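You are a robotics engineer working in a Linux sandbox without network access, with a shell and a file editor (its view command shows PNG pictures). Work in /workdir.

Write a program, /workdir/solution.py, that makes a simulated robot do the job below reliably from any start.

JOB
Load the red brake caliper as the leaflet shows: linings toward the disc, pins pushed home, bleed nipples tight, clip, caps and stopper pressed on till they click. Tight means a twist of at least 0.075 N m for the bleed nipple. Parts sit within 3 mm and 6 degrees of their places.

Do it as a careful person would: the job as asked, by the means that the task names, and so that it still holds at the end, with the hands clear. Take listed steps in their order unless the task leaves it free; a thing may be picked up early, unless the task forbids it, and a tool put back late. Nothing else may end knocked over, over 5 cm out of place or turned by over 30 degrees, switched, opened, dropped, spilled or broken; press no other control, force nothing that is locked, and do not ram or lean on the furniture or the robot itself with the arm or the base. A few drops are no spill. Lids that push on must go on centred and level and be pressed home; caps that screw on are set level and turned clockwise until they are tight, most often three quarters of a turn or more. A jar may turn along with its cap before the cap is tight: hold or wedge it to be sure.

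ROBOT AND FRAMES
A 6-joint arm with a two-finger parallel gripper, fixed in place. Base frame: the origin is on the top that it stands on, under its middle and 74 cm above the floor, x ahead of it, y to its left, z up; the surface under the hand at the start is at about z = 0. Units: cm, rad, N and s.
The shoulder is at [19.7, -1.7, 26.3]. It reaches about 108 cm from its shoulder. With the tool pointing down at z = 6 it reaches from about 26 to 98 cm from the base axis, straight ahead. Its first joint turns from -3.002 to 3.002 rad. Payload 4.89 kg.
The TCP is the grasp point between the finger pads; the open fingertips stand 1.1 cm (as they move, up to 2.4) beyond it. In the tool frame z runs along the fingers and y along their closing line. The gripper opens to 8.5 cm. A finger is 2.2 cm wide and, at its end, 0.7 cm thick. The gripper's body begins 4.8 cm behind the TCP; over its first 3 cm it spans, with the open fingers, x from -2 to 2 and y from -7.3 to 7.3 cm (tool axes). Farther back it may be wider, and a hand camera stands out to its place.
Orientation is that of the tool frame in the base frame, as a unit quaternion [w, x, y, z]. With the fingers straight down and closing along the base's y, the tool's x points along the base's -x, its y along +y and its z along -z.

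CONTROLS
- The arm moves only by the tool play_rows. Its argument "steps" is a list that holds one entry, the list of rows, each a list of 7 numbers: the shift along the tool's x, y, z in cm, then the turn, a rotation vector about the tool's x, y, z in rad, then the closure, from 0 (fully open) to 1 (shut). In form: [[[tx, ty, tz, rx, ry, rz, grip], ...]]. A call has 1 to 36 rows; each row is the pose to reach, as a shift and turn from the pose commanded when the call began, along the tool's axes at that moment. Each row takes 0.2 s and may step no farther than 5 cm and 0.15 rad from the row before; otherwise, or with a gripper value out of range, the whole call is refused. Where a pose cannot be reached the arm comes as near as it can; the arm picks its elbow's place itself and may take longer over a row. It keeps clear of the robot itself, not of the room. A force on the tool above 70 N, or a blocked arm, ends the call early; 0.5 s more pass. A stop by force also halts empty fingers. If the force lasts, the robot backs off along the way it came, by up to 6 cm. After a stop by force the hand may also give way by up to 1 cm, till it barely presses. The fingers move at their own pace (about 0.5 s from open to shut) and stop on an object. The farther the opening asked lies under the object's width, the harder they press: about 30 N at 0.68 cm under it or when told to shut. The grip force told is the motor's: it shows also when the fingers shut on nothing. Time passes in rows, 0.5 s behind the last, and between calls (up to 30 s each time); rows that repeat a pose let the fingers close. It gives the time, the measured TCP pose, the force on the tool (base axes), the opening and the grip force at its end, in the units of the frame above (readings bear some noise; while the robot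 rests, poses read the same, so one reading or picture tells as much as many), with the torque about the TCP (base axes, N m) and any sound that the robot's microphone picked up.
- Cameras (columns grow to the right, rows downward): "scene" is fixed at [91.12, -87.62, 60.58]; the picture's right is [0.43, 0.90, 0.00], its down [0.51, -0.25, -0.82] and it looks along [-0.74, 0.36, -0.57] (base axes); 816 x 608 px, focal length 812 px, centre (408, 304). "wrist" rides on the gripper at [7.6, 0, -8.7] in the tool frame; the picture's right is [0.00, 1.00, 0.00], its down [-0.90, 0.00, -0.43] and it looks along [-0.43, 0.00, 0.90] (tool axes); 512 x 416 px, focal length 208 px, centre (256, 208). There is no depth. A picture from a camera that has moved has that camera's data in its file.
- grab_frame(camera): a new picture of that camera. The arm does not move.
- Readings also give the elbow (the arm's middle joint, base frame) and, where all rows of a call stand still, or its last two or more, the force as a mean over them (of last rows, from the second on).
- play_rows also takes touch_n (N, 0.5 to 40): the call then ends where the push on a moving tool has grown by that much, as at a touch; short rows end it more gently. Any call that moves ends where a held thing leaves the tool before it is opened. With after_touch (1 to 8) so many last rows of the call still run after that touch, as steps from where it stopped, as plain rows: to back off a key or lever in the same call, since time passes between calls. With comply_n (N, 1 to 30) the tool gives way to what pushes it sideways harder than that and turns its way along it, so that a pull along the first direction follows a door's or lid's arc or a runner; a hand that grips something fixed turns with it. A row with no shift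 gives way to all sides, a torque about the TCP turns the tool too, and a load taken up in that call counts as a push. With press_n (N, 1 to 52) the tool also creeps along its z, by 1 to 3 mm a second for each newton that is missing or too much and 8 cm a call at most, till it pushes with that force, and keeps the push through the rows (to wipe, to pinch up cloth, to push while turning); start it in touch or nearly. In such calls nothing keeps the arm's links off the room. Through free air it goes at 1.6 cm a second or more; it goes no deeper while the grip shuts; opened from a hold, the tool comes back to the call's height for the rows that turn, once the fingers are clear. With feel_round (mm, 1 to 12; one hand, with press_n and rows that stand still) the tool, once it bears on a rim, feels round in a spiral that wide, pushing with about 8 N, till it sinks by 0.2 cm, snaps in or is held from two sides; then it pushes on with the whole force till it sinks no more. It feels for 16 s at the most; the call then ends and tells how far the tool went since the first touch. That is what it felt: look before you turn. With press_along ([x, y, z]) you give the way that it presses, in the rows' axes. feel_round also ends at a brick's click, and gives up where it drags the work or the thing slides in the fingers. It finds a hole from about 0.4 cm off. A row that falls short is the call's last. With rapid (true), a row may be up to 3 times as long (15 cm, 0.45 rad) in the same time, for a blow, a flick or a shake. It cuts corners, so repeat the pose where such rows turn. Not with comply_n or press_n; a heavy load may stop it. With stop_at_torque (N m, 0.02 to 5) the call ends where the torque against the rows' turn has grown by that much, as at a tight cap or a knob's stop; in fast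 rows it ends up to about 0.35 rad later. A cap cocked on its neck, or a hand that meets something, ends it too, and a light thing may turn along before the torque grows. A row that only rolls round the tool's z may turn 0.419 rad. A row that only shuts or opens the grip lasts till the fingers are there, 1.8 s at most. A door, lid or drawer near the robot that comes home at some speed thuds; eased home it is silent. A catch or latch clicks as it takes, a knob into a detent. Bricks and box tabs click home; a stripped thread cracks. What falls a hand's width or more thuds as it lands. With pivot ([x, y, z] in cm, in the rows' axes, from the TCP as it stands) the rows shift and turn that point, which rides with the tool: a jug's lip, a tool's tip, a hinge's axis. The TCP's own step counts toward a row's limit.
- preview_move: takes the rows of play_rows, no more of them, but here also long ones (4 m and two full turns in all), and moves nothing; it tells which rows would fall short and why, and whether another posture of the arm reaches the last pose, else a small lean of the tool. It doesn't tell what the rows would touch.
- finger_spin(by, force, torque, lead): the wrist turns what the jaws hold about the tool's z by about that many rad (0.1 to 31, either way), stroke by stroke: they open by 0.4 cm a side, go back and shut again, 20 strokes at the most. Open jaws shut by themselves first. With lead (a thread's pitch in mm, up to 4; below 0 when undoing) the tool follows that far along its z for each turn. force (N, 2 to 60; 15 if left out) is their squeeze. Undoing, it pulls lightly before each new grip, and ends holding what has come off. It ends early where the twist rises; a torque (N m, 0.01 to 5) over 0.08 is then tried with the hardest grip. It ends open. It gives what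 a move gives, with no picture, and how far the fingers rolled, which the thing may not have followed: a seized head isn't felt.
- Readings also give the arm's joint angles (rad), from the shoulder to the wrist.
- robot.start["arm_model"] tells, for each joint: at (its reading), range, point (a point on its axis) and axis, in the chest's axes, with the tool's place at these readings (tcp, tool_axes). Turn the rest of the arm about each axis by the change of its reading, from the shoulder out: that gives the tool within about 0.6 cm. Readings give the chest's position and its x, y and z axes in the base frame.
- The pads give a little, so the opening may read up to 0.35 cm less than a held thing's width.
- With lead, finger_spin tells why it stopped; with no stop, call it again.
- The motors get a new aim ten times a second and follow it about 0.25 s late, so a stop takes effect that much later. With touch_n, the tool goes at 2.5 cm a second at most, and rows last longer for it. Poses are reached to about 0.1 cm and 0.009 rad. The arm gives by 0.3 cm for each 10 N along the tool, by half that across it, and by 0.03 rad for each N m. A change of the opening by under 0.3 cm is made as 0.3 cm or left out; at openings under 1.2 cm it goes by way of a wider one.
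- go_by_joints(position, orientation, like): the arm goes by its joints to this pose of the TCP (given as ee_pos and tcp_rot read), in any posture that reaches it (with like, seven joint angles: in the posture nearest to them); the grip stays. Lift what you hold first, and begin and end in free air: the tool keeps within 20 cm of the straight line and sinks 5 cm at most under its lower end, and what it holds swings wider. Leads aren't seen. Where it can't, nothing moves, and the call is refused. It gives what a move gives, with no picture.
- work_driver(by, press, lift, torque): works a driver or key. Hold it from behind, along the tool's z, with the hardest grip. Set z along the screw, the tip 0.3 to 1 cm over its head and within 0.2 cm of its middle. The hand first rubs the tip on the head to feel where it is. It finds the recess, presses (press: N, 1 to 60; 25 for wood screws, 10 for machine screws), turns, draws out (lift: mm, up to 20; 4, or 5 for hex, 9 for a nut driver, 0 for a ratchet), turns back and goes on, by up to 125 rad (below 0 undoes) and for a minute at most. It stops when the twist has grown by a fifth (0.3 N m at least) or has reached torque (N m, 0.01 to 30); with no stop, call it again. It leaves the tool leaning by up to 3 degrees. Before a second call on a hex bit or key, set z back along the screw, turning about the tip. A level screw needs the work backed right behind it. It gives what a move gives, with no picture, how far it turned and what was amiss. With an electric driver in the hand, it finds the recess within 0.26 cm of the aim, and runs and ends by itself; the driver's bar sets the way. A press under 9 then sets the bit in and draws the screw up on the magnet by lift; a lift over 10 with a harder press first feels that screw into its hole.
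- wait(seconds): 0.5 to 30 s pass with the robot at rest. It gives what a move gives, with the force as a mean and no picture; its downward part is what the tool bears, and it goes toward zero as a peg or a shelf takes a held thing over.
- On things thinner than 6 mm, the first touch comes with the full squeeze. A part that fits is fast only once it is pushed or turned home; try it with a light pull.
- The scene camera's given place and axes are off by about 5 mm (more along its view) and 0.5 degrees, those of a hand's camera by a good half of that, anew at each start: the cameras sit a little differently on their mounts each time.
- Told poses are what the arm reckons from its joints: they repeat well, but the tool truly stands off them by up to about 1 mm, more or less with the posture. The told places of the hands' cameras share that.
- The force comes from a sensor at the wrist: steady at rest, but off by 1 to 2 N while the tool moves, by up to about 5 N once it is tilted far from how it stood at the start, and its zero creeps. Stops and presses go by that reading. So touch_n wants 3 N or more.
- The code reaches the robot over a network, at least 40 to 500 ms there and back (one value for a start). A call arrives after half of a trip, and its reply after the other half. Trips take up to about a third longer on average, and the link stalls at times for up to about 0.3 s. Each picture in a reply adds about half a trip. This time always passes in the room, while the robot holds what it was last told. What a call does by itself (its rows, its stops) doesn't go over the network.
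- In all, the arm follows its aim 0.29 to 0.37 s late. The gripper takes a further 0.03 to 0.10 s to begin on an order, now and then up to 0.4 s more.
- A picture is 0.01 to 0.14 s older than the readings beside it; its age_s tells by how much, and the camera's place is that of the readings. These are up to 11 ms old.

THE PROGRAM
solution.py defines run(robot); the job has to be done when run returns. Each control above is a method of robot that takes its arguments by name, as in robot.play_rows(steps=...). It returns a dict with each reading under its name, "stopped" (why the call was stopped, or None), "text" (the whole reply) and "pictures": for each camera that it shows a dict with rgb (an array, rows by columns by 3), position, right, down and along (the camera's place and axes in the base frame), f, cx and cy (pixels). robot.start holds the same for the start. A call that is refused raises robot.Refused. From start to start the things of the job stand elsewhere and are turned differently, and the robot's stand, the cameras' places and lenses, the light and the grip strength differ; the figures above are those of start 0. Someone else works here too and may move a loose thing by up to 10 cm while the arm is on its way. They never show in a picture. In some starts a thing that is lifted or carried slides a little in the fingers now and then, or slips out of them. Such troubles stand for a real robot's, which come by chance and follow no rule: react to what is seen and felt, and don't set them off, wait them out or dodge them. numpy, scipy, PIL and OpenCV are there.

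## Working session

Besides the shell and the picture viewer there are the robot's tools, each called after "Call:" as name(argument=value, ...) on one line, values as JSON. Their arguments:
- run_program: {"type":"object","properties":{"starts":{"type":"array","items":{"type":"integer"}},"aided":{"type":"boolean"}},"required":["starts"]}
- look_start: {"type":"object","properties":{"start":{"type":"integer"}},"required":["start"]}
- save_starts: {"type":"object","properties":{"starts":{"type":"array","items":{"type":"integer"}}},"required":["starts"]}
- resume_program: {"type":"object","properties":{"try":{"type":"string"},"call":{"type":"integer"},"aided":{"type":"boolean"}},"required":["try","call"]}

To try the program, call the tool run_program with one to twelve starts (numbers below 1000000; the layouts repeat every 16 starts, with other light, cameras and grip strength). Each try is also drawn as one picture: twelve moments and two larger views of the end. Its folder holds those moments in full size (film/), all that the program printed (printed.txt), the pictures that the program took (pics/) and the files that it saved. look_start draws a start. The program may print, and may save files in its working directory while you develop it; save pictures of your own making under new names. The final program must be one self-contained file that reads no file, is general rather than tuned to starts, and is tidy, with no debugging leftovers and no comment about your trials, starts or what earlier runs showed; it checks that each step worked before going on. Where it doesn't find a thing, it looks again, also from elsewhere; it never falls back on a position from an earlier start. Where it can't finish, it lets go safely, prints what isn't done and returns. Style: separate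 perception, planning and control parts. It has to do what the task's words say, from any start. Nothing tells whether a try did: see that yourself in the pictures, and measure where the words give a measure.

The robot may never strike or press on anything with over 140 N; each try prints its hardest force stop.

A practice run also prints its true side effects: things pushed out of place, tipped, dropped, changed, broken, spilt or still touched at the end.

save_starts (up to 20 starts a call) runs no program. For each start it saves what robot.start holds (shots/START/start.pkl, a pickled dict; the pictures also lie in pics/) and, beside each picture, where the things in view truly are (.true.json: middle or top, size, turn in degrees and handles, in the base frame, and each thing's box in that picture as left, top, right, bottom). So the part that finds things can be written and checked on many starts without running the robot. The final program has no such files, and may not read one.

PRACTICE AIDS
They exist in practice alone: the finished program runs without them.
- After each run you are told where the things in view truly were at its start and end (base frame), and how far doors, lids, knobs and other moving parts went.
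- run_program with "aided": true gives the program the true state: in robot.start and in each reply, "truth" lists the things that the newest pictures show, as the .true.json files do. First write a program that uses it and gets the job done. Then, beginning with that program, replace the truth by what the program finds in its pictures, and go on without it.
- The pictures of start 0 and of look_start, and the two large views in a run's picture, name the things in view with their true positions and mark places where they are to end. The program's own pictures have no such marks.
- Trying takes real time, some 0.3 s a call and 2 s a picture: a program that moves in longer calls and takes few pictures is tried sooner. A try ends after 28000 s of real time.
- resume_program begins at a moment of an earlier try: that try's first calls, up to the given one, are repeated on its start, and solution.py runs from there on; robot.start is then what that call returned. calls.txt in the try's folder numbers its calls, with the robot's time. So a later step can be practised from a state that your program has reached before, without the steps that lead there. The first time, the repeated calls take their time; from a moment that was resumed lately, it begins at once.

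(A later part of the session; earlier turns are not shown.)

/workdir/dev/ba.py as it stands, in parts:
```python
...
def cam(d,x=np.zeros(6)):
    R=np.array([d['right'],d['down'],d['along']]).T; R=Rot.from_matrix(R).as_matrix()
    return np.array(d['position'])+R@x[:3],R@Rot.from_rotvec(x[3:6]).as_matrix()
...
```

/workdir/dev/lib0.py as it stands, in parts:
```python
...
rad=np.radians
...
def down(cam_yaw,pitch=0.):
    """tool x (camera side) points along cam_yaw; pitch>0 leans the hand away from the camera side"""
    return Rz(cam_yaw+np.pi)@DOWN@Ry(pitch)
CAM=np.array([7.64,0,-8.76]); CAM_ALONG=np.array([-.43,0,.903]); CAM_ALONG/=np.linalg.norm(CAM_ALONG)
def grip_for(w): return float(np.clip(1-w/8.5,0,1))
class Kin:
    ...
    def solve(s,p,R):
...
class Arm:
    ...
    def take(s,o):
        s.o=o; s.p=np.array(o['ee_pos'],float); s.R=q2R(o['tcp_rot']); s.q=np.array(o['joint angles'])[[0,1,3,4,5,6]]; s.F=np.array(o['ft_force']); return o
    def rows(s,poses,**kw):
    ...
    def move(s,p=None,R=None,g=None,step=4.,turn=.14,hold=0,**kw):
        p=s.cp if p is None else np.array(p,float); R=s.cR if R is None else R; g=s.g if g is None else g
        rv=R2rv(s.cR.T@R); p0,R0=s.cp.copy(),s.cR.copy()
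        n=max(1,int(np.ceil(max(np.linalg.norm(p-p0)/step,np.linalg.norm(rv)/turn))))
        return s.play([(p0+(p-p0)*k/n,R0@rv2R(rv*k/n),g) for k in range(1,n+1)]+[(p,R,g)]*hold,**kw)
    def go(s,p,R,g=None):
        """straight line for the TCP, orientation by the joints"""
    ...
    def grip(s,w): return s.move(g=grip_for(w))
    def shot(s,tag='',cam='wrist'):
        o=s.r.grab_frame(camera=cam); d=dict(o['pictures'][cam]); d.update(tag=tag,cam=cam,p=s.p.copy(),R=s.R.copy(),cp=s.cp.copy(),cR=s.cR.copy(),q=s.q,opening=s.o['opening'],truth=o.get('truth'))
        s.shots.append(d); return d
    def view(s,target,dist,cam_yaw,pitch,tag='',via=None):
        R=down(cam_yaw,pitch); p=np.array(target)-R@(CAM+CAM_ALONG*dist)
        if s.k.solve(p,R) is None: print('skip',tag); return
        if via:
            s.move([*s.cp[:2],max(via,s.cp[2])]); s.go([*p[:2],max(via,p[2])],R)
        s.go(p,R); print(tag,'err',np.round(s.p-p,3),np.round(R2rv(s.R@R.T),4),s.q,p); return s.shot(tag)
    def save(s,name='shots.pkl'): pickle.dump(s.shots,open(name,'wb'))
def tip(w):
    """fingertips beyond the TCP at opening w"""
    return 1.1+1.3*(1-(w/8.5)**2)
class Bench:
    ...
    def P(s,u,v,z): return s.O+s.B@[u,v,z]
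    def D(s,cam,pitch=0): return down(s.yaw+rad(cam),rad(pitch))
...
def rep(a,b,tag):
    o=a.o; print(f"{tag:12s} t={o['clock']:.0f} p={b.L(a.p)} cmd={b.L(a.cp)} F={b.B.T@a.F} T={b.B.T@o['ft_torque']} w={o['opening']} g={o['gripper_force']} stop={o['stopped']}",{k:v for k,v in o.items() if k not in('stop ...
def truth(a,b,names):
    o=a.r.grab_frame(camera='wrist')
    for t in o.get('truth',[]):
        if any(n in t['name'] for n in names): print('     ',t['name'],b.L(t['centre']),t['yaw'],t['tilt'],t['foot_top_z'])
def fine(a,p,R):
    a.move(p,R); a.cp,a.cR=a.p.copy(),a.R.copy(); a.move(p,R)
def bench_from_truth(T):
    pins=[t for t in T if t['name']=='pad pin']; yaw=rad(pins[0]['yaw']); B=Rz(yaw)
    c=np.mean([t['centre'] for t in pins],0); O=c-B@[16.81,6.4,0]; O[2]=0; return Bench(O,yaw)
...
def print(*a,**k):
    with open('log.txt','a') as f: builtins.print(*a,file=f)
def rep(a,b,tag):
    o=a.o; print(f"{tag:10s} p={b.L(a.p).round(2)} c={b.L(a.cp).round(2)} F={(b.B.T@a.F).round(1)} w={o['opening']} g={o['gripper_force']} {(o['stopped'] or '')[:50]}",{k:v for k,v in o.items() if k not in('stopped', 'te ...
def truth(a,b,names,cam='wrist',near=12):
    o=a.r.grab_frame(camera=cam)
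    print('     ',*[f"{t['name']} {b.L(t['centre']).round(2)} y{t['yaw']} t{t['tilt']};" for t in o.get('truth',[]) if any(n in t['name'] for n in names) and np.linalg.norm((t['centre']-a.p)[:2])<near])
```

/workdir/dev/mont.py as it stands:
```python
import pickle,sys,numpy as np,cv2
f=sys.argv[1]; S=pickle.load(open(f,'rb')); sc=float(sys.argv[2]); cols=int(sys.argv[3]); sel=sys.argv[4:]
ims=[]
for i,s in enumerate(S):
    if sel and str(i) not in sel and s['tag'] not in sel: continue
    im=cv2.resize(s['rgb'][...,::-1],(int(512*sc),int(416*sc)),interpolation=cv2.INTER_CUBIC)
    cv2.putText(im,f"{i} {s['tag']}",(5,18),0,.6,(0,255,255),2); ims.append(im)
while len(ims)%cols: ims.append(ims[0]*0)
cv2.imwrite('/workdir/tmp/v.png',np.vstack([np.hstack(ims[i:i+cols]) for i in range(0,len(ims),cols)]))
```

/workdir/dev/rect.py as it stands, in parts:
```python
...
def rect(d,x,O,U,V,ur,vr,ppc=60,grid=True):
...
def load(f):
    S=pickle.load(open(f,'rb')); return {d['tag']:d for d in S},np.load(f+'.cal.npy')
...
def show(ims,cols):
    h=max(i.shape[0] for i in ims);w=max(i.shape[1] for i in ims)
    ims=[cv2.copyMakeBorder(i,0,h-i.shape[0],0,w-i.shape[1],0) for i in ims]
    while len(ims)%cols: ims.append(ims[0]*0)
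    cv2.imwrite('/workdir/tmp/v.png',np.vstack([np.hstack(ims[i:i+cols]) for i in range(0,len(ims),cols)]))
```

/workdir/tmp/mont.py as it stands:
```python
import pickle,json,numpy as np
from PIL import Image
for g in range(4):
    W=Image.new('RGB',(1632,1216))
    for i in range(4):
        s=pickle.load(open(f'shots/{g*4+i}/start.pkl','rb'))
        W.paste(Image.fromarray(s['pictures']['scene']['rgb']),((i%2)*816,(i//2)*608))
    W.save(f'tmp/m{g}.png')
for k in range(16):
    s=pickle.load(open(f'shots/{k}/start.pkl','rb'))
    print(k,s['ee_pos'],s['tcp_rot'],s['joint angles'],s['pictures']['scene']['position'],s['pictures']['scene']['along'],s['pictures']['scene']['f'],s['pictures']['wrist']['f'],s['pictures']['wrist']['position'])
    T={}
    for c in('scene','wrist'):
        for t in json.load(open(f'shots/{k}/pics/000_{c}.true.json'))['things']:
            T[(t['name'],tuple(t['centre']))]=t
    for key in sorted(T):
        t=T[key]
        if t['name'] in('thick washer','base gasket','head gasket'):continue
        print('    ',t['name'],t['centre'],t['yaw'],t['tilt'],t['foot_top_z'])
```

View /workdir/tmp/v.png

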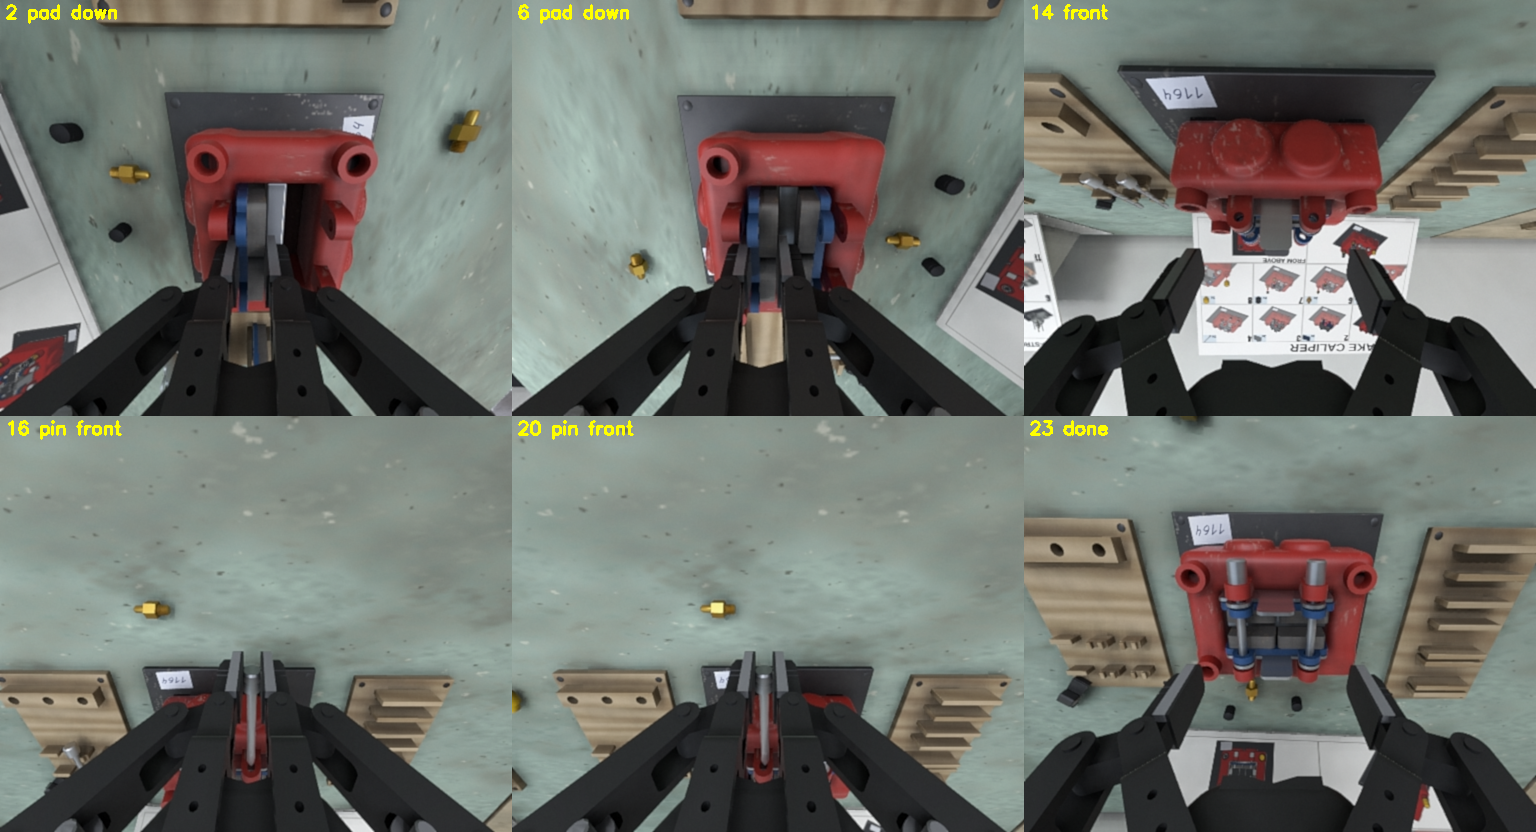

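```bash
cd /workdir
cat > dev/e3.py <<'E'
def run(robot):
    a=Arm(robot); b=bench_from_truth(robot.start['truth'])
    T=robot.start['truth']
    def close(tag,c,yaw,pitch,hz,d):
        R=down(yaw,pitch); cam=np.array(c)+[d*np.cos(yaw),d*np.sin(yaw),hz]; p=cam-R@CAM
        if a.k.solve(p,R) is None: print('skip',tag); return
        a.move([*a.cp[:2],14]); a.go([*p[:2],14],R); a.move(p,touch_n=8); print(tag,p,a.o['stopped']); a.shot(tag)
    a.grip(8.5)
    for n,c in (('stop',[17.2,51.4,.9]),('cap',[11.7,42.8,.8]),('nip',[39.1,42.7,.7]),('clip',[36.7,70,.9])):
        ys={'stop':[155,200],'cap':[130,270],'nip':[-54,-100,-144],'clip':[-74,100,-10]}[n]
        for y in ys:
            close(n+'%d'%y,c,rad(y),-.6 if n!='clip' else -.3,6 if n!='clip' else 13,3.5 if n!='clip' else 3)
    a.move([*a.cp[:2],16]); R=down(rad(106+90))
    a.go([36.7,70,14],R,grip_for(3)); a.move([36.7,70,2.9]); a.grip(0); rep(a,b,'clip'); a.move([36.7,70,15]); a.go([15,70,12],down(rad(180))); a.move([15,70,2.95]); a.grip(4); a.move([15,70,14]); a.grip(8.5)
    truth(a,b,['clip'])
    for y,p,h,d in((180,-.6,5.5,3.5),(180,-.85,3.2,6),(90,-.6,5.5,4),(135,-.6,5.5,4),(180,0,10.5,0)): close('c%d'%y,[15,70,.9],rad(y),p,h,d)
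    a.move([*a.cp[:2],16])
    a.save()
E
cat dev/lib0.py dev/e3.py > solution.py
```

```text
(no output)
```

Call:
run_program(starts=[2], aided=true)

```text
start 2: the program ran to its end; ended at 161 s after 73 calls; force stops 0; side effects: none; picture: runs/008_start2/film.png
truly, at the start (base frame, cm): caliper pad middle [21.7, 85.5, 4.0], turned -90.0 degrees; pad shim middle [31.5, 85.5, 4.6], turned -90.0 degrees; pad pin middle [32.2, 48.4, 2.3], turned -90.0 degrees; caliper pad middle [26.5, 85.5, 4.0], turned -90.0 degrees; pad shim middle [35.7, 85.5, 4.6], turned -90.0 degrees; pad pin middle [32.2, 52.0, 2.3], turned -90.0 degrees; spring clip middle [36.7, 70.0, 0.9], turned 106.0 degrees; bleed nipple middle [39.1, 42.7, 0.7], turned -144.0 degrees; bleed nipple middle [40.0, 61.5, 0.7], turned 144.0 degrees; dust cap middle [34.1, 37.5, 0.8], turned 52.0 degrees; dust cap middle [11.7, 42.8, 0.8], turned -33.0 degrees; port stopper middle [17.2, 51.4, 0.9], turned 65.0 degrees
truly, at the end (base frame, cm): caliper pad middle [21.7, 85.5, 4.0], turned -90.0 degrees; pad shim middle [31.5, 85.5, 4.6], turned -90.0 degrees; pad pin middle [32.2, 48.4, 2.3], turned -90.0 degrees; caliper pad middle [26.5, 85.5, 4.0], turned -90.0 degrees; pad shim middle [35.7, 85.5, 4.6], turned -90.0 degrees; pad pin middle [32.2, 52.0, 2.3], turned -90.0 degrees; spring clip middle [15.0, 70.1, 0.9], turned 90.0 degrees; bleed nipple middle [39.1, 42.7, 0.7], turned -144.0 degrees; bleed nipple middle [40.0, 61.5, 0.7], turned 144.0 degrees; dust cap middle [34.1, 37.5, 0.8], turned 52.0 degrees; dust cap middle [11.7, 42.8, 0.8], turned -33.0 degrees; port stopper middle [17.2, 51.4, 0.9], turned 65.0 degrees; caliper leaflet middle [55.0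, 70.2, 13.3], turned -94.0 degrees
```

```bash
cd /workdir; R=$(ls -d runs/* | tail -1); echo $R; cut -c1-130 $R/log.txt; cd dev; python3 - $R <<'E'
from rect import *
import sys
S=pickle.load(open('../'+sys.argv[1]+'/shots.pkl','rb')); x=np.load('../runs/004_start2/shots.pkl.cal.npy')
ims=[]
for d in S:
    t=d['tag']
    if t.startswith('clip'): continue
    c=np.array({'st':[17.2,51.4,.9],'ca':[11.7,42.8,.8],'ni':[39.1,42.7,.7]}.get(t[:2],[15,70,.9])); P,R=cam(d,x)
    n=(c-P)/np.linalg.norm(c-P); U=np.cross(n,[0,0,1]); U=U/np.linalg.norm(U) if abs(n[2])<.98 else -R[:,0]; V=np.cross(U,n)
    r=3.6 if t[1] in '19' else 2
    ims.append(rect(d,x,c,U,V,(-r,r),(-r,r),200/r))
show(ims,4)
E
```

```text
runs/008_start2
stop155 [24.226 48.124  3.984] None
stop200 [24.484 54.051  3.984] None
cap130 [16.683 36.862  3.884] None
cap270 [11.7   50.552  3.884] None
nip-54 [34.544 48.971  3.784] None
nip-100 [40.446 50.334  3.784] None
nip-144 [45.371 47.256  3.784] None
clip-74 [34.802 76.621  7.789] None
clip100 [37.896 63.217  7.789] None
clip-10 [29.917 71.196  7.789] None
clip       p=[-3.04 10.95  3.18] c=[-2.99 10.9   2.9 ] F=[-0.2 -0.1  7.1] w=1.8 g=30.3  
      spring clip [ -3.09 -10.8    0.9 ] y90.0 t0;
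c180 [22.752 70.     3.484] stopped in row 2: the force on the tool changed by as much as was asked; the commanded pose now lies o
c180 [20.623 70.     4.058] stopped in row 3: the force on the tool changed by as much as was asked; the commanded pose now lies o
c90 [15.    62.748  3.484] stopped in row 3: the force on the tool changed by as much as was asked; the commanded pose now lies on
c135 [20.128 64.872  3.484] stopped in row 2: the force on the tool changed by as much as was asked; the commanded pose now lies o
c180 [22.64 70.    2.64] stopped in row 2: the force on the tool changed by as much as was asked; the commanded pose now lies on t
```

View /workdir/tmp/v.png

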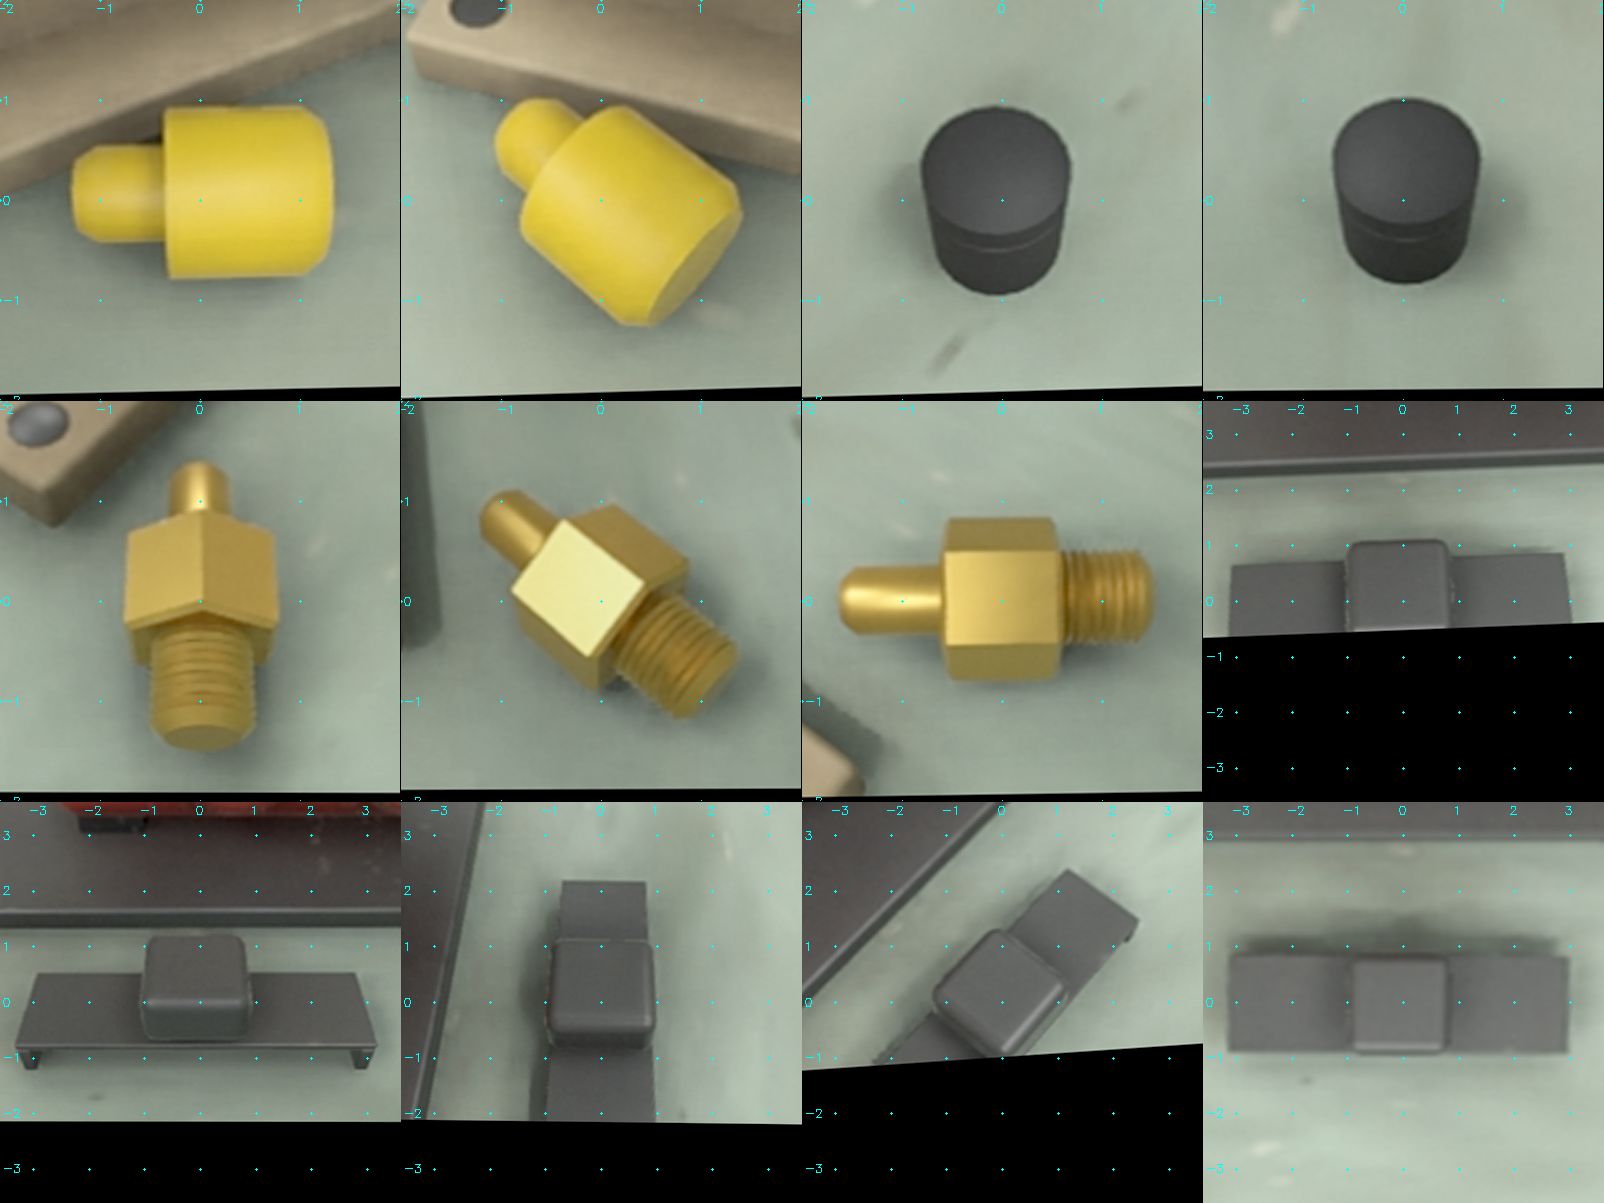

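```bash
cd /workdir
cat > dev/e4.py <<'E'
def run(robot):
    a=Arm(robot); b=Bench([25.8,57.01,0],-np.pi/2); Z=np.array([0,0,1.])
    def over(p,R,w,h=15):
        a.move([*a.cp[:2],max(h,a.cp[2])]); a.go([*p[:2],h],R,w if w is None else grip_for(w))
    def txt(): print('   ',[l for l in a.o['text'].split('\n') if not l.startswith(('clock','ee_pos','tcp_rot','joint','elbow','chest','ft_force','opening','gripper'))])
    # clip
    R=down(rad(136+90)); p=np.array([37.9,32,1.3+.15+2.35]); over(p,R,3); fine(a,p+2*Z,R); a.move(p,step=1); a.grip(0); rep(a,b,'clip grip'); a.move(p+3*Z)
    a.move([15,40,p[2]+3]); a.move([15,40,3],step=1,touch_n=4); a.grip(3); a.move([15,40,8]); truth(a,b,['clip'])
    t=[t for t in robot.grab_frame(camera='wrist')['truth'] if t['name']=='spring clip'][0]; 
    R=down(rad(t['yaw'])); p=np.array([*t['centre'][:2],.9+2.35]); over(p,R,3,8); fine(a,p+2*Z,R); a.move(p,step=1); a.grip(0); rep(a,b,'clip grip')
    R=b.D(0); p=b.P(0,0,3.25+7.32); over(p,R,None); fine(a,p+1.5*Z,R); a.shot('clip'); 
    a.move(p-.3*Z,step=.3,touch_n=4); rep(a,b,'touch'); truth(a,b,['clip'])
    for k in range(6): a.move(a.cp-.2*Z); rep(a,b,'press'); 
    txt(); truth(a,b,['clip','pin']); a.move(a.cp+1.2*Z); rep(a,b,'up'); a.move(a.cp+.3*Z); rep(a,b,'pull'); a.move(a.cp-.3*Z); a.grip(2.4); a.move(a.cp+5*Z); truth(a,b,['clip','pin'])
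    def lay(c,h,boss,cam,ds,name):
        d=np.array([np.cos(h),np.sin(h),0]); R=down(h,rad(45)); p=np.array([*c[:2],0])+d*ds+Z*2.55
        over(p,R,2.8); fine(a,p+2*Z,R); a.move(p,step=1,touch_n=5); rep(a,b,'at'); a.grip(0); rep(a,b,'grip'); a.shot(name); a.move(p+3*Z)
        rel=R.T@(np.array(c)-p); R2=b.D(cam,-45); p2=b.P(*boss,7.25+(1.5 if name=='nipple' else 1.2))-R2@rel
        over(p2,R2,None,16); fine(a,p2+.6*Z,R2); a.shot(name+' above'); truth(a,b,[name],near=4); rep(a,b,'above')
        a.move(p2-1.1*Z,step=.25,touch_n=4); rep(a,b,'touch'); truth(a,b,[name],near=4); a.shot(name+' in')
        a.grip(2.6); a.move(a.cp-3*R2[:,2]); truth(a,b,[name],near=6)
    for c,h,boss,cam in(([11.4,50.5,.7],rad(89),(5.5,-3.7),-45),([37.3,53.9,.7],rad(-4),(5.5,3.7),0)):
        if h<0:
            R=down(rad(-4+180)); p=np.array([37.3,53.9,2.5]); over(p,R,2.8); a.move(p,step=2); a.grip(0); over([13,40,0],down(rad(180+89)),None); a.move([13,40,2.5],step=2); a.grip(2.8); c=[13,40,.7]; h=rad(89)
        lay(c,h,boss,cam,-1.29,'nipple')
        R=b.D(0); p=b.P(*boss,7.7+2.36); over(p,R,2.6); fine(a,p+2*Z,R); a.move(p,step=1,touch_n=4); rep(a,b,'at')
        for k in range(4):
            a.take(robot.finger_spin(by=3.2,force=15,torque=.1,lead=1.)); rep(a,b,'spin'); txt(); truth(a,b,['nipple'],near=4)
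        a.cp,a.cR=a.p.copy(),a.R.copy(); a.g=grip_for(2.6); a.move(a.cp+5*Z)
    for c,boss in(([39.6,59.5],(5.5,-3.7)),([41.3,50.8],(5.5,3.7))):
        R=b.D(-90); p=np.array([*c,.4+2.36]); over(p,R,2.6); fine(a,p+2*Z,R); a.move(p,step=1); a.grip(0); rep(a,b,'cap grip')
        R=b.D(0); p=b.P(*boss,9.4+2.76); over(p,R,None); fine(a,p+.6*Z,R); a.shot('cap'); a.move(p-1.3*Z,step=.25,touch_n=4); rep(a,b,'touch'); truth(a,b,['cap','nipple'],near=3)
        for k in range(5): a.move(a.cp-.2*Z); rep(a,b,'press')
        a.move(a.cp+1.*Z); rep(a,b,'up'); a.move(a.cp+.2*Z); rep(a,b,'pull'); a.move(a.cp-.2*Z); a.grip(2.4); a.move(a.cp+4*Z); truth(a,b,['cap','nipple'],near=3)
    lay([22.6,26.4,.85],rad(6),(-5.5,-3.7),-90,-1.6,'stopper')
    R=b.D(-90); p=b.P(-5.5,-3.7,9.6+2.4); over(p,R,0); a.move(p); a.move(p-1.5*Z,step=.25,touch_n=4); rep(a,b,'touch')
    for k in range(5): a.move(a.cp-.2*Z); rep(a,b,'press')
    a.move(a.cp+5*Z); truth(a,b,['stopper']); a.grip(8.5); a.view(b.P(0,0,7),17,b.yaw+rad(-90),-.3,'done',via=14)
    a.save()
E
cat dev/lib0.py dev/e4.py > solution.py
```

```text
(no output)
```

Call:
resume_program(try="runs/007_start3", call=156, aided=true)

```text
start 3: the program ran to its end; ended at 452 s after 197 calls; force stops 0; side effects: none; picture: runs/009_start3/film.png
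truly, at the start (base frame, cm): caliper pad middle [21.7, 75.5, 4.0], turned -90.0 degrees; pad shim middle [31.5, 75.5, 4.6], turned -90.0 degrees; pad pin middle [32.2, 38.4, 2.3], turned -90.0 degrees; caliper pad middle [26.5, 75.5, 4.0], turned -90.0 degrees; pad shim middle [35.7, 75.5, 4.6], turned -90.0 degrees; pad pin middle [32.2, 42.0, 2.3], turned -90.0 degrees; spring clip middle [37.9, 32.0, 1.3], turned 136.0 degrees; bleed nipple middle [37.3, 53.9, 0.7], turned -94.0 degrees; bleed nipple middle [11.4, 50.5, 0.7], turned -1.0 degrees; dust cap middle [39.6, 59.5, 0.8], turned -144.0 degrees; dust cap middle [41.3, 50.8, 0.8], turned 80.0 degrees; port stopper middle [22.6, 26.4, 0.9], turned 6.0 degrees; thick washer middle [27.6, 16.9, 2.0], turned -90.0 degrees
truly, at the end (base frame, cm): caliper pad middle [27.1, 57.0, 5.3], turned -90.0 degrees; pad shim middle [28.2, 57.0, 5.8], turned -90.0 degrees; pad pin middle [25.4, 54.6, 7.6], turned -90.0 degrees; caliper pad middle [24.5, 57.1, 5.3], turned 90.0 degrees; pad shim middle [23.4, 57.0, 5.8], turned -90.0 degrees; pad pin middle [25.4, 59.4, 7.6], turned -90.0 degrees; spring clip middle [25.8, 57.0, 8.3], turned -90.0 degrees; bleed nipple middle [13.0, 40.0, 0.7], turned -1.0 degrees; bleed nipple middle [22.1, 51.5, 7.9], turned 141.0 degrees; dust cap middle [22.1, 51.5, 9.3], turned -57.0 degrees; dust cap middle [29.5, 51.5, 9.1], turned 167.0 degrees; caliper leaflet middle [55.5, 62.3, 13.3], turned -93.0 degrees; base gasket middle [35.4, 15.9, 1.9], turned -90.0 degrees
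```

```bash
cd /workdir; R=$(ls -d runs/* | tail -1); echo $R; cut -c1-260 $R/log.txt; python3 dev/mont.py $R/shots.pkl .9 3 clip "nipple above" "nipple in" done
```

```text
runs/009_start3
clip grip  p=[24.95 12.07  3.8 ] c=[25.01 12.1   3.8 ] F=[0.2 0.1 0.8] w=1.89 g=28.3  
      spring clip [ 17.01 -10.9    0.9 ] y136.0 t0;
clip grip  p=[ 17.06 -10.87   3.24] c=[ 17.01 -10.9    3.25] F=[0.1 0.3 0.3] w=1.8 g=28.8  
touch      p=[-0.01  0.   10.76] c=[-0.01  0.   10.76] F=[0.2 0.3 0.8] w=1.8 g=29.2 stopped in row 7: the force on the tool changed by 
      spring clip [ 0.01 -0.    8.4 ] y-90.0 t0;
press      p=[-0.02  0.   10.75] c=[-0.01  0.   10.56] F=[ 0.9 -0.   4.8] w=1.8 g=28.8  
press      p=[-0.05  0.02 10.74] c=[-0.01  0.   10.36] F=[ 2.2 -0.6  9.3] w=1.8 g=29.0  
press      p=[-0.06  0.03 10.73] c=[-0.01  0.   10.16] F=[ 3.3 -1.6 14.6] w=1.8 g=28.8  
press      p=[-0.08  0.05 10.73] c=[-0.01  0.    9.96] F=[ 5.3 -2.1 19.3] w=1.8 g=29.2  
press      p=[-0.05  0.02 10.62] c=[-0.01  0.    9.76] F=[ 7.6 -1.9 22.6] w=1.8 g=28.9  {'heard': 'snap'}
press      p=[-0.05  0.02 10.62] c=[-0.01  0.    9.56] F=[ 7.7 -3.8 27.3] w=1.8 g=28.4  
    ['ft_torque: [-0.18, 0.08, 0.03]']
      pad pin [ 2.41 -0.4   7.6 ] y-90.0 t90; pad pin [-2.39 -0.4   7.6 ] y-90.0 t90; spring clip [ 0.01 -0.    8.3 ] y-90.0 t0;
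up         p=[-0.05  0.02 10.62] c=[-0.01  0.   10.76] F=[-0.4  0.4 -1.3] w=1.8 g=28.4  
pull       p=[-0.05  0.02 10.62] c=[-0.01  0.   11.06] F=[-2.1  1.4 -9.8] w=1.8 g=28.5  
      pad pin [ 2.41 -0.4   7.6 ] y-90.0 t90; pad pin [-2.39 -0.4   7.6 ] y-90.0 t90; spring clip [ 0.01 -0.    8.3 ] y-90.0 t0;
at         p=[  7.83 -14.43   2.59] c=[  7.8  -14.42   2.55] F=[ 1.  -1.5 -3.2] w=2.79 g=0.0  
grip       p=[  7.83 -14.43   2.59] c=[  7.8  -14.42   2.55] F=[ 1.3 -1.4 -2.9] w=1.59 g=28.8  
      bleed nipple [ 5.41 -3.7   9.4 ] y135.0 t1;
above      p=[ 6.77 -5.02 10.69] c=[ 6.81 -5.01 10.64] F=[ 0.3 -2.8 -1.7] w=1.59 g=28.3  
touch      p=[ 6.84 -5.02  9.41] c=[ 6.84 -5.02  9.41] F=[ 0.7 -3.5 -0.9] w=1.59 g=28.9 stopped in row 7: the force on the tool changed by 
      bleed nipple [ 5.51 -3.7   8.1 ] y135.0 t0;
      bleed nipple [ 5.51 -3.7   8.1 ] y135.0 t0;
at         p=[ 5.52 -3.69 10.06] c=[ 5.5  -3.7  10.06] F=[0.3 0.4 0.7] w=2.55 g=0.0  
spin       p=[ 5.5  -3.7   9.98] c=[ 5.5  -3.7  10.06] F=[ 0.4 -0.7 -0.1] w=2.4 g=0.1  {'fingers rolled': 3.194, 'strokes': 3}
    ['mean force: [-0.11, -0.14, 0.13]', 'ft_torque: [0.05, -0.1, 0.0]', 'fingers rolled: 3.194', 'strokes: 3']
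      bleed nipple [ 5.51 -3.7   8.1 ] y-31.0 t0;
spin       p=[ 5.51 -3.7   9.93] c=[ 5.5  -3.7  10.06] F=[0.4 0.2 0.4] w=2.19 g=0.1  {'fingers rolled': 3.194, 'strokes': 3}
    ['mean force: [0.16, -0.4, 0.39]', 'ft_torque: [0.05, 0.02, 0.0]', 'fingers rolled: 3.194', 'strokes: 3']
      bleed nipple [ 5.51 -3.7   8.  ] y146.0 t0;
spin       p=[ 5.53 -3.69  9.83] c=[ 5.5  -3.7  10.06] F=[ 0.7 -0.3  0. ] w=2.19 g=0.0  {'fingers rolled': 3.194, 'strokes': 3}
    ['mean force: [-0.32, -0.41, 0.04]', 'ft_torque: [0.09, -0.05, 0.0]', 'fingers rolled: 3.194', 'strokes: 3']
      bleed nipple [ 5.51 -3.7   8.  ] y-37.0 t0;
spin       p=[ 5.57 -3.69  9.78] c=[ 5.5  -3.7  10.06] F=[ 0.8  0.4 -0.1] w=2.19 g=0.1  {'fingers rolled': 3.194, 'strokes': 3}
    ['mean force: [-0.03, -0.41, 0.07]', 'ft_torque: [0.1, 0.05, 0.0]', 'fingers rolled: 3.194', 'strokes: 3']
      bleed nipple [ 5.51 -3.7   7.9 ] y141.0 t0;
UNREACHABLE [12.977 38.71  15.   ] [0.012 0.707 0.707] [ 0.012  0.707 -0.707]
at         p=[ 17.84 -12.82   7.88] c=[ 18.3  -12.82   2.55] F=[ 1.  -2.5 -1.9] w=2.76 g=0.0  {'out of reach, approached as far as the arm can': "row 1 (row 1: the arm would meet the robot's body; short by 1.0 cm and 0.0 rad)"}
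grip       p=[ 17.84 -12.82   7.88] c=[ 18.3  -12.82   2.55] F=[ 1.4 -2.6 -1.7] w=0.0 g=23.5  
     
above      p=[ 7.4   3.68 10.64] c=[ 7.35  3.7  10.64] F=[ 1.2 -1.9 -3.2] w=0.0 g=23.2  
touch      p=[7.42 3.67 9.55] c=[7.42 3.67 9.55] F=[ 4.5 -2.2 -0.6] w=0.0 g=23.0 stopped in row 7: the force on the tool changed by 
     
     
at         p=[ 5.44  3.72 10.14] c=[ 5.5   3.7  10.06] F=[0.3 0.1 0.2] w=2.61 g=0.0  
spin       p=[ 5.44  3.72 10.14] c=[ 5.5   3.7  10.06] F=[0.5 0.1 0.7] w=0.0 g=23.3 the jaws are shut, and hold nothing {'fingers rolled': 0.0, 'strokes': 0}
    ['mean force: [0.12, -0.38, 0.48]', 'ft_torque: [0.05, -0.01, 0.01]', 'fingers rolled: 0.0', 'strokes: 0', 'stopped: the jaws are shut, and hold nothing']
     
spin       p=[ 5.44  3.72 10.14] c=[ 5.5   3.7  10.06] F=[0.4 0.4 0.5] w=0.0 g=23.5 the jaws are shut, and hold nothing {'fingers rolled': 0.0, 'strokes': 0}
    ['mean force: [0.09, -0.39, 0.51]', 'ft_torque: [0.04, 0.05, 0.01]', 'fingers rolled: 0.0', 'strokes: 0', 'stopped: the jaws are shut, and hold nothing']
     
spin       p=[ 5.44  3.72 10.14] c=[ 5.5   3.7  10.06] F=[ 0.5 -0.   0.6] w=0.0 g=23.3 the jaws are shut, and hold nothing {'fingers rolled': 0.0, 'strokes': 0}
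    ['mean force: [0.08, -0.43, 0.54]', 'ft_torque: [0.05, 0.0, 0.01]', 'fingers rolled: 0.0', 'strokes: 0', 'stopped: the jaws are shut, and hold nothing']
     
spin       p=[ 5.44  3.72 10.14] c=[ 5.5   3.7  10.06] F=[ 0.2 -0.3  0.6] w=0.0 g=23.8 the jaws are shut, and hold nothing {'fingers rolled': 0.0, 'strokes': 0}
    ['mean force: [0.09, -0.42, 0.53]', 'ft_torque: [0.02, -0.05, 0.01]', 'fingers rolled: 0.0', 'strokes: 0', 'stopped: the jaws are shut, and hold nothing']
     
cap grip   p=[-2.51 13.82  2.83] c=[-2.49 13.8   2.76] F=[ 0.2 -0.   1.5] w=0.99 g=29.1  
touch      p=[ 5.52 -3.76 11.96] c=[ 5.52 -3.76 11.96] F=[ 0.2  0.3 -0.3] w=1.35 g=29.1 stopped in row 5: the force on the tool changed by 
      bleed nipple [ 5.51 -3.7   7.9 ] y141.0 t0; dust cap [ 5.51 -3.7   9.9 ] y-54.0 t0;
press      p=[ 5.54 -3.72 11.72] c=[ 5.52 -3.76 11.76] F=[ 0.4 -0.3  0. ] w=1.35 g=28.7  
press      p=[ 5.54 -3.72 11.61] c=[ 5.52 -3.76 11.56] F=[-0.2 -0.3  0.5] w=1.35 g=28.3  
press      p=[ 5.52 -3.72 11.41] c=[ 5.52 -3.76 11.36] F=[ 0.3 -0.2  0.7] w=1.35 g=28.7  
press      p=[ 5.53 -3.72 11.28] c=[ 5.52 -3.76 11.16] F=[ 0.2 -0.2  2.7] w=1.35 g=28.7  
press      p=[ 5.52 -3.71 11.26] c=[ 5.52 -3.76 10.96] F=[ 1.7 -1.   7.9] w=1.35 g=28.5  
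up         p=[ 5.55 -3.74 12.  ] c=[ 5.52 -3.76 11.96] F=[ 0.2  0.4 -0.3] w=1.35 g=28.5  
pull       p=[ 5.56 -3.7  12.17] c=[ 5.52 -3.76 12.16] F=[ 0.3  0.3 -0.1] w=1.35 g=28.6  
      bleed nipple [ 5.51 -3.7   7.9 ] y141.0 t0; dust cap [ 5.51 -3.7   9.3 ] y-57.0 t0;
cap grip   p=[ 6.1  15.5   2.83] c=[ 6.21 15.5   2.76] F=[0.2 0.2 0.5] w=0.99 g=28.4  
touch      p=[ 5.48  3.76 11.16] c=[ 5.48  3.76 11.16] F=[ 0.4 -0.   1.7] w=1.35 g=29.1 stopped in row 8: the force on the tool changed by 
      dust cap [5.51 3.7  9.3 ] y168.0 t0;
press      p=[ 5.48  3.77 11.15] c=[ 5.48  3.76 10.96] F=[ 0.9 -0.5  5.5] w=1.35 g=28.8  
press      p=[ 5.52  3.72 11.05] c=[ 5.48  3.76 10.76] F=[ 2.5 -2.5  8.5] w=1.35 g=29.0  {'heard': 'snap'}
press      p=[ 5.52  3.72 11.05] c=[ 5.48  3.76 10.56] F=[ 3.5 -2.2 13. ] w=1.35 g=28.1  
press      p=[ 5.52  3.72 11.04] c=[ 5.48  3.76 10.36] F=[ 4.4 -3.5 17.8] w=1.35 g=29.1  
press      p=[ 5.51  3.72 11.03] c=[ 5.48  3.76 10.16] F=[ 6.  -4.2 22.8] w=1.35 g=28.8  
up         p=[ 5.51  3.72 11.02] c=[ 5.48  3.76 11.16] F=[-0.6  0.3 -1.7] w=1.35 g=28.7  
pull       p=[ 5.51  3.72 11.02] c=[ 5.48  3.76 11.36] F=[-0.8  1.  -8.4] w=1.35 g=28.6  
      dust cap [5.51 3.7  9.1 ] y167.0 t0;
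UNREACHABLE [21.009 26.233 15.   ] [0.703 0.074 0.707] [ 0.703  0.074 -0.707]
at         p=[28.62 -4.11  5.14] c=[30.78 -4.79  2.55] F=[ 0.1 -2.7  1. ] w=2.37 g=0.1  {'out of reach, approached as far as the arm can': "row 1 (row 1: the arm would meet the robot's body; short by 0.8 cm and 0.0 rad)"}
grip       p=[28.62 -4.11  5.14] c=[30.78 -4.79  2.55] F=[-0.1 -3.2  1.1] w=0.0 g=23.4  
     
above      p=[-5.52 -5.44 10.7 ] c=[-5.5  -5.4  10.65] F=[-0.2 -2.9  0.6] w=0.0 g=23.5  
touch      p=[-5.5  -5.4   9.63] c=[-5.5  -5.4   9.63] F=[ 0.2 -3.4  1.5] w=0.0 g=23.3 stopped in row 6: the force on the tool changed by 
     
     
touch      p=[-5.55 -3.76 10.53] c=[-5.5 -3.7 10.5] F=[-0.  -0.1  0.5] w=0.0 g=23.2  
press      p=[-5.57 -3.75 10.34] c=[-5.5 -3.7 10.3] F=[-0.2  0.6  0.9] w=0.0 g=23.5  
press      p=[-5.54 -3.76 10.12] c=[-5.5 -3.7 10.1] F=[-0.1  0.1  1.2] w=0.0 g=23.2  
press      p=[-5.55 -3.76  9.9 ] c=[-5.5 -3.7  9.9] F=[0.5 0.2 0.8] w=0.0 g=22.8  
press      p=[-5.54 -3.77  9.7 ] c=[-5.5 -3.7  9.7] F=[-0.1  0.4  1. ] w=0.0 g=23.5  
press      p=[-5.58 -3.75  9.57] c=[-5.5 -3.7  9.5] F=[ 0.3 -0.3  3. ] w=0.0 g=23.0  
     
done err [-0.059  0.01   0.028] [ 0.004  0.001 -0.001] [1.148 0.483 1.906 2.52  1.843 1.131] [24.169 57.01  13.392]
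```

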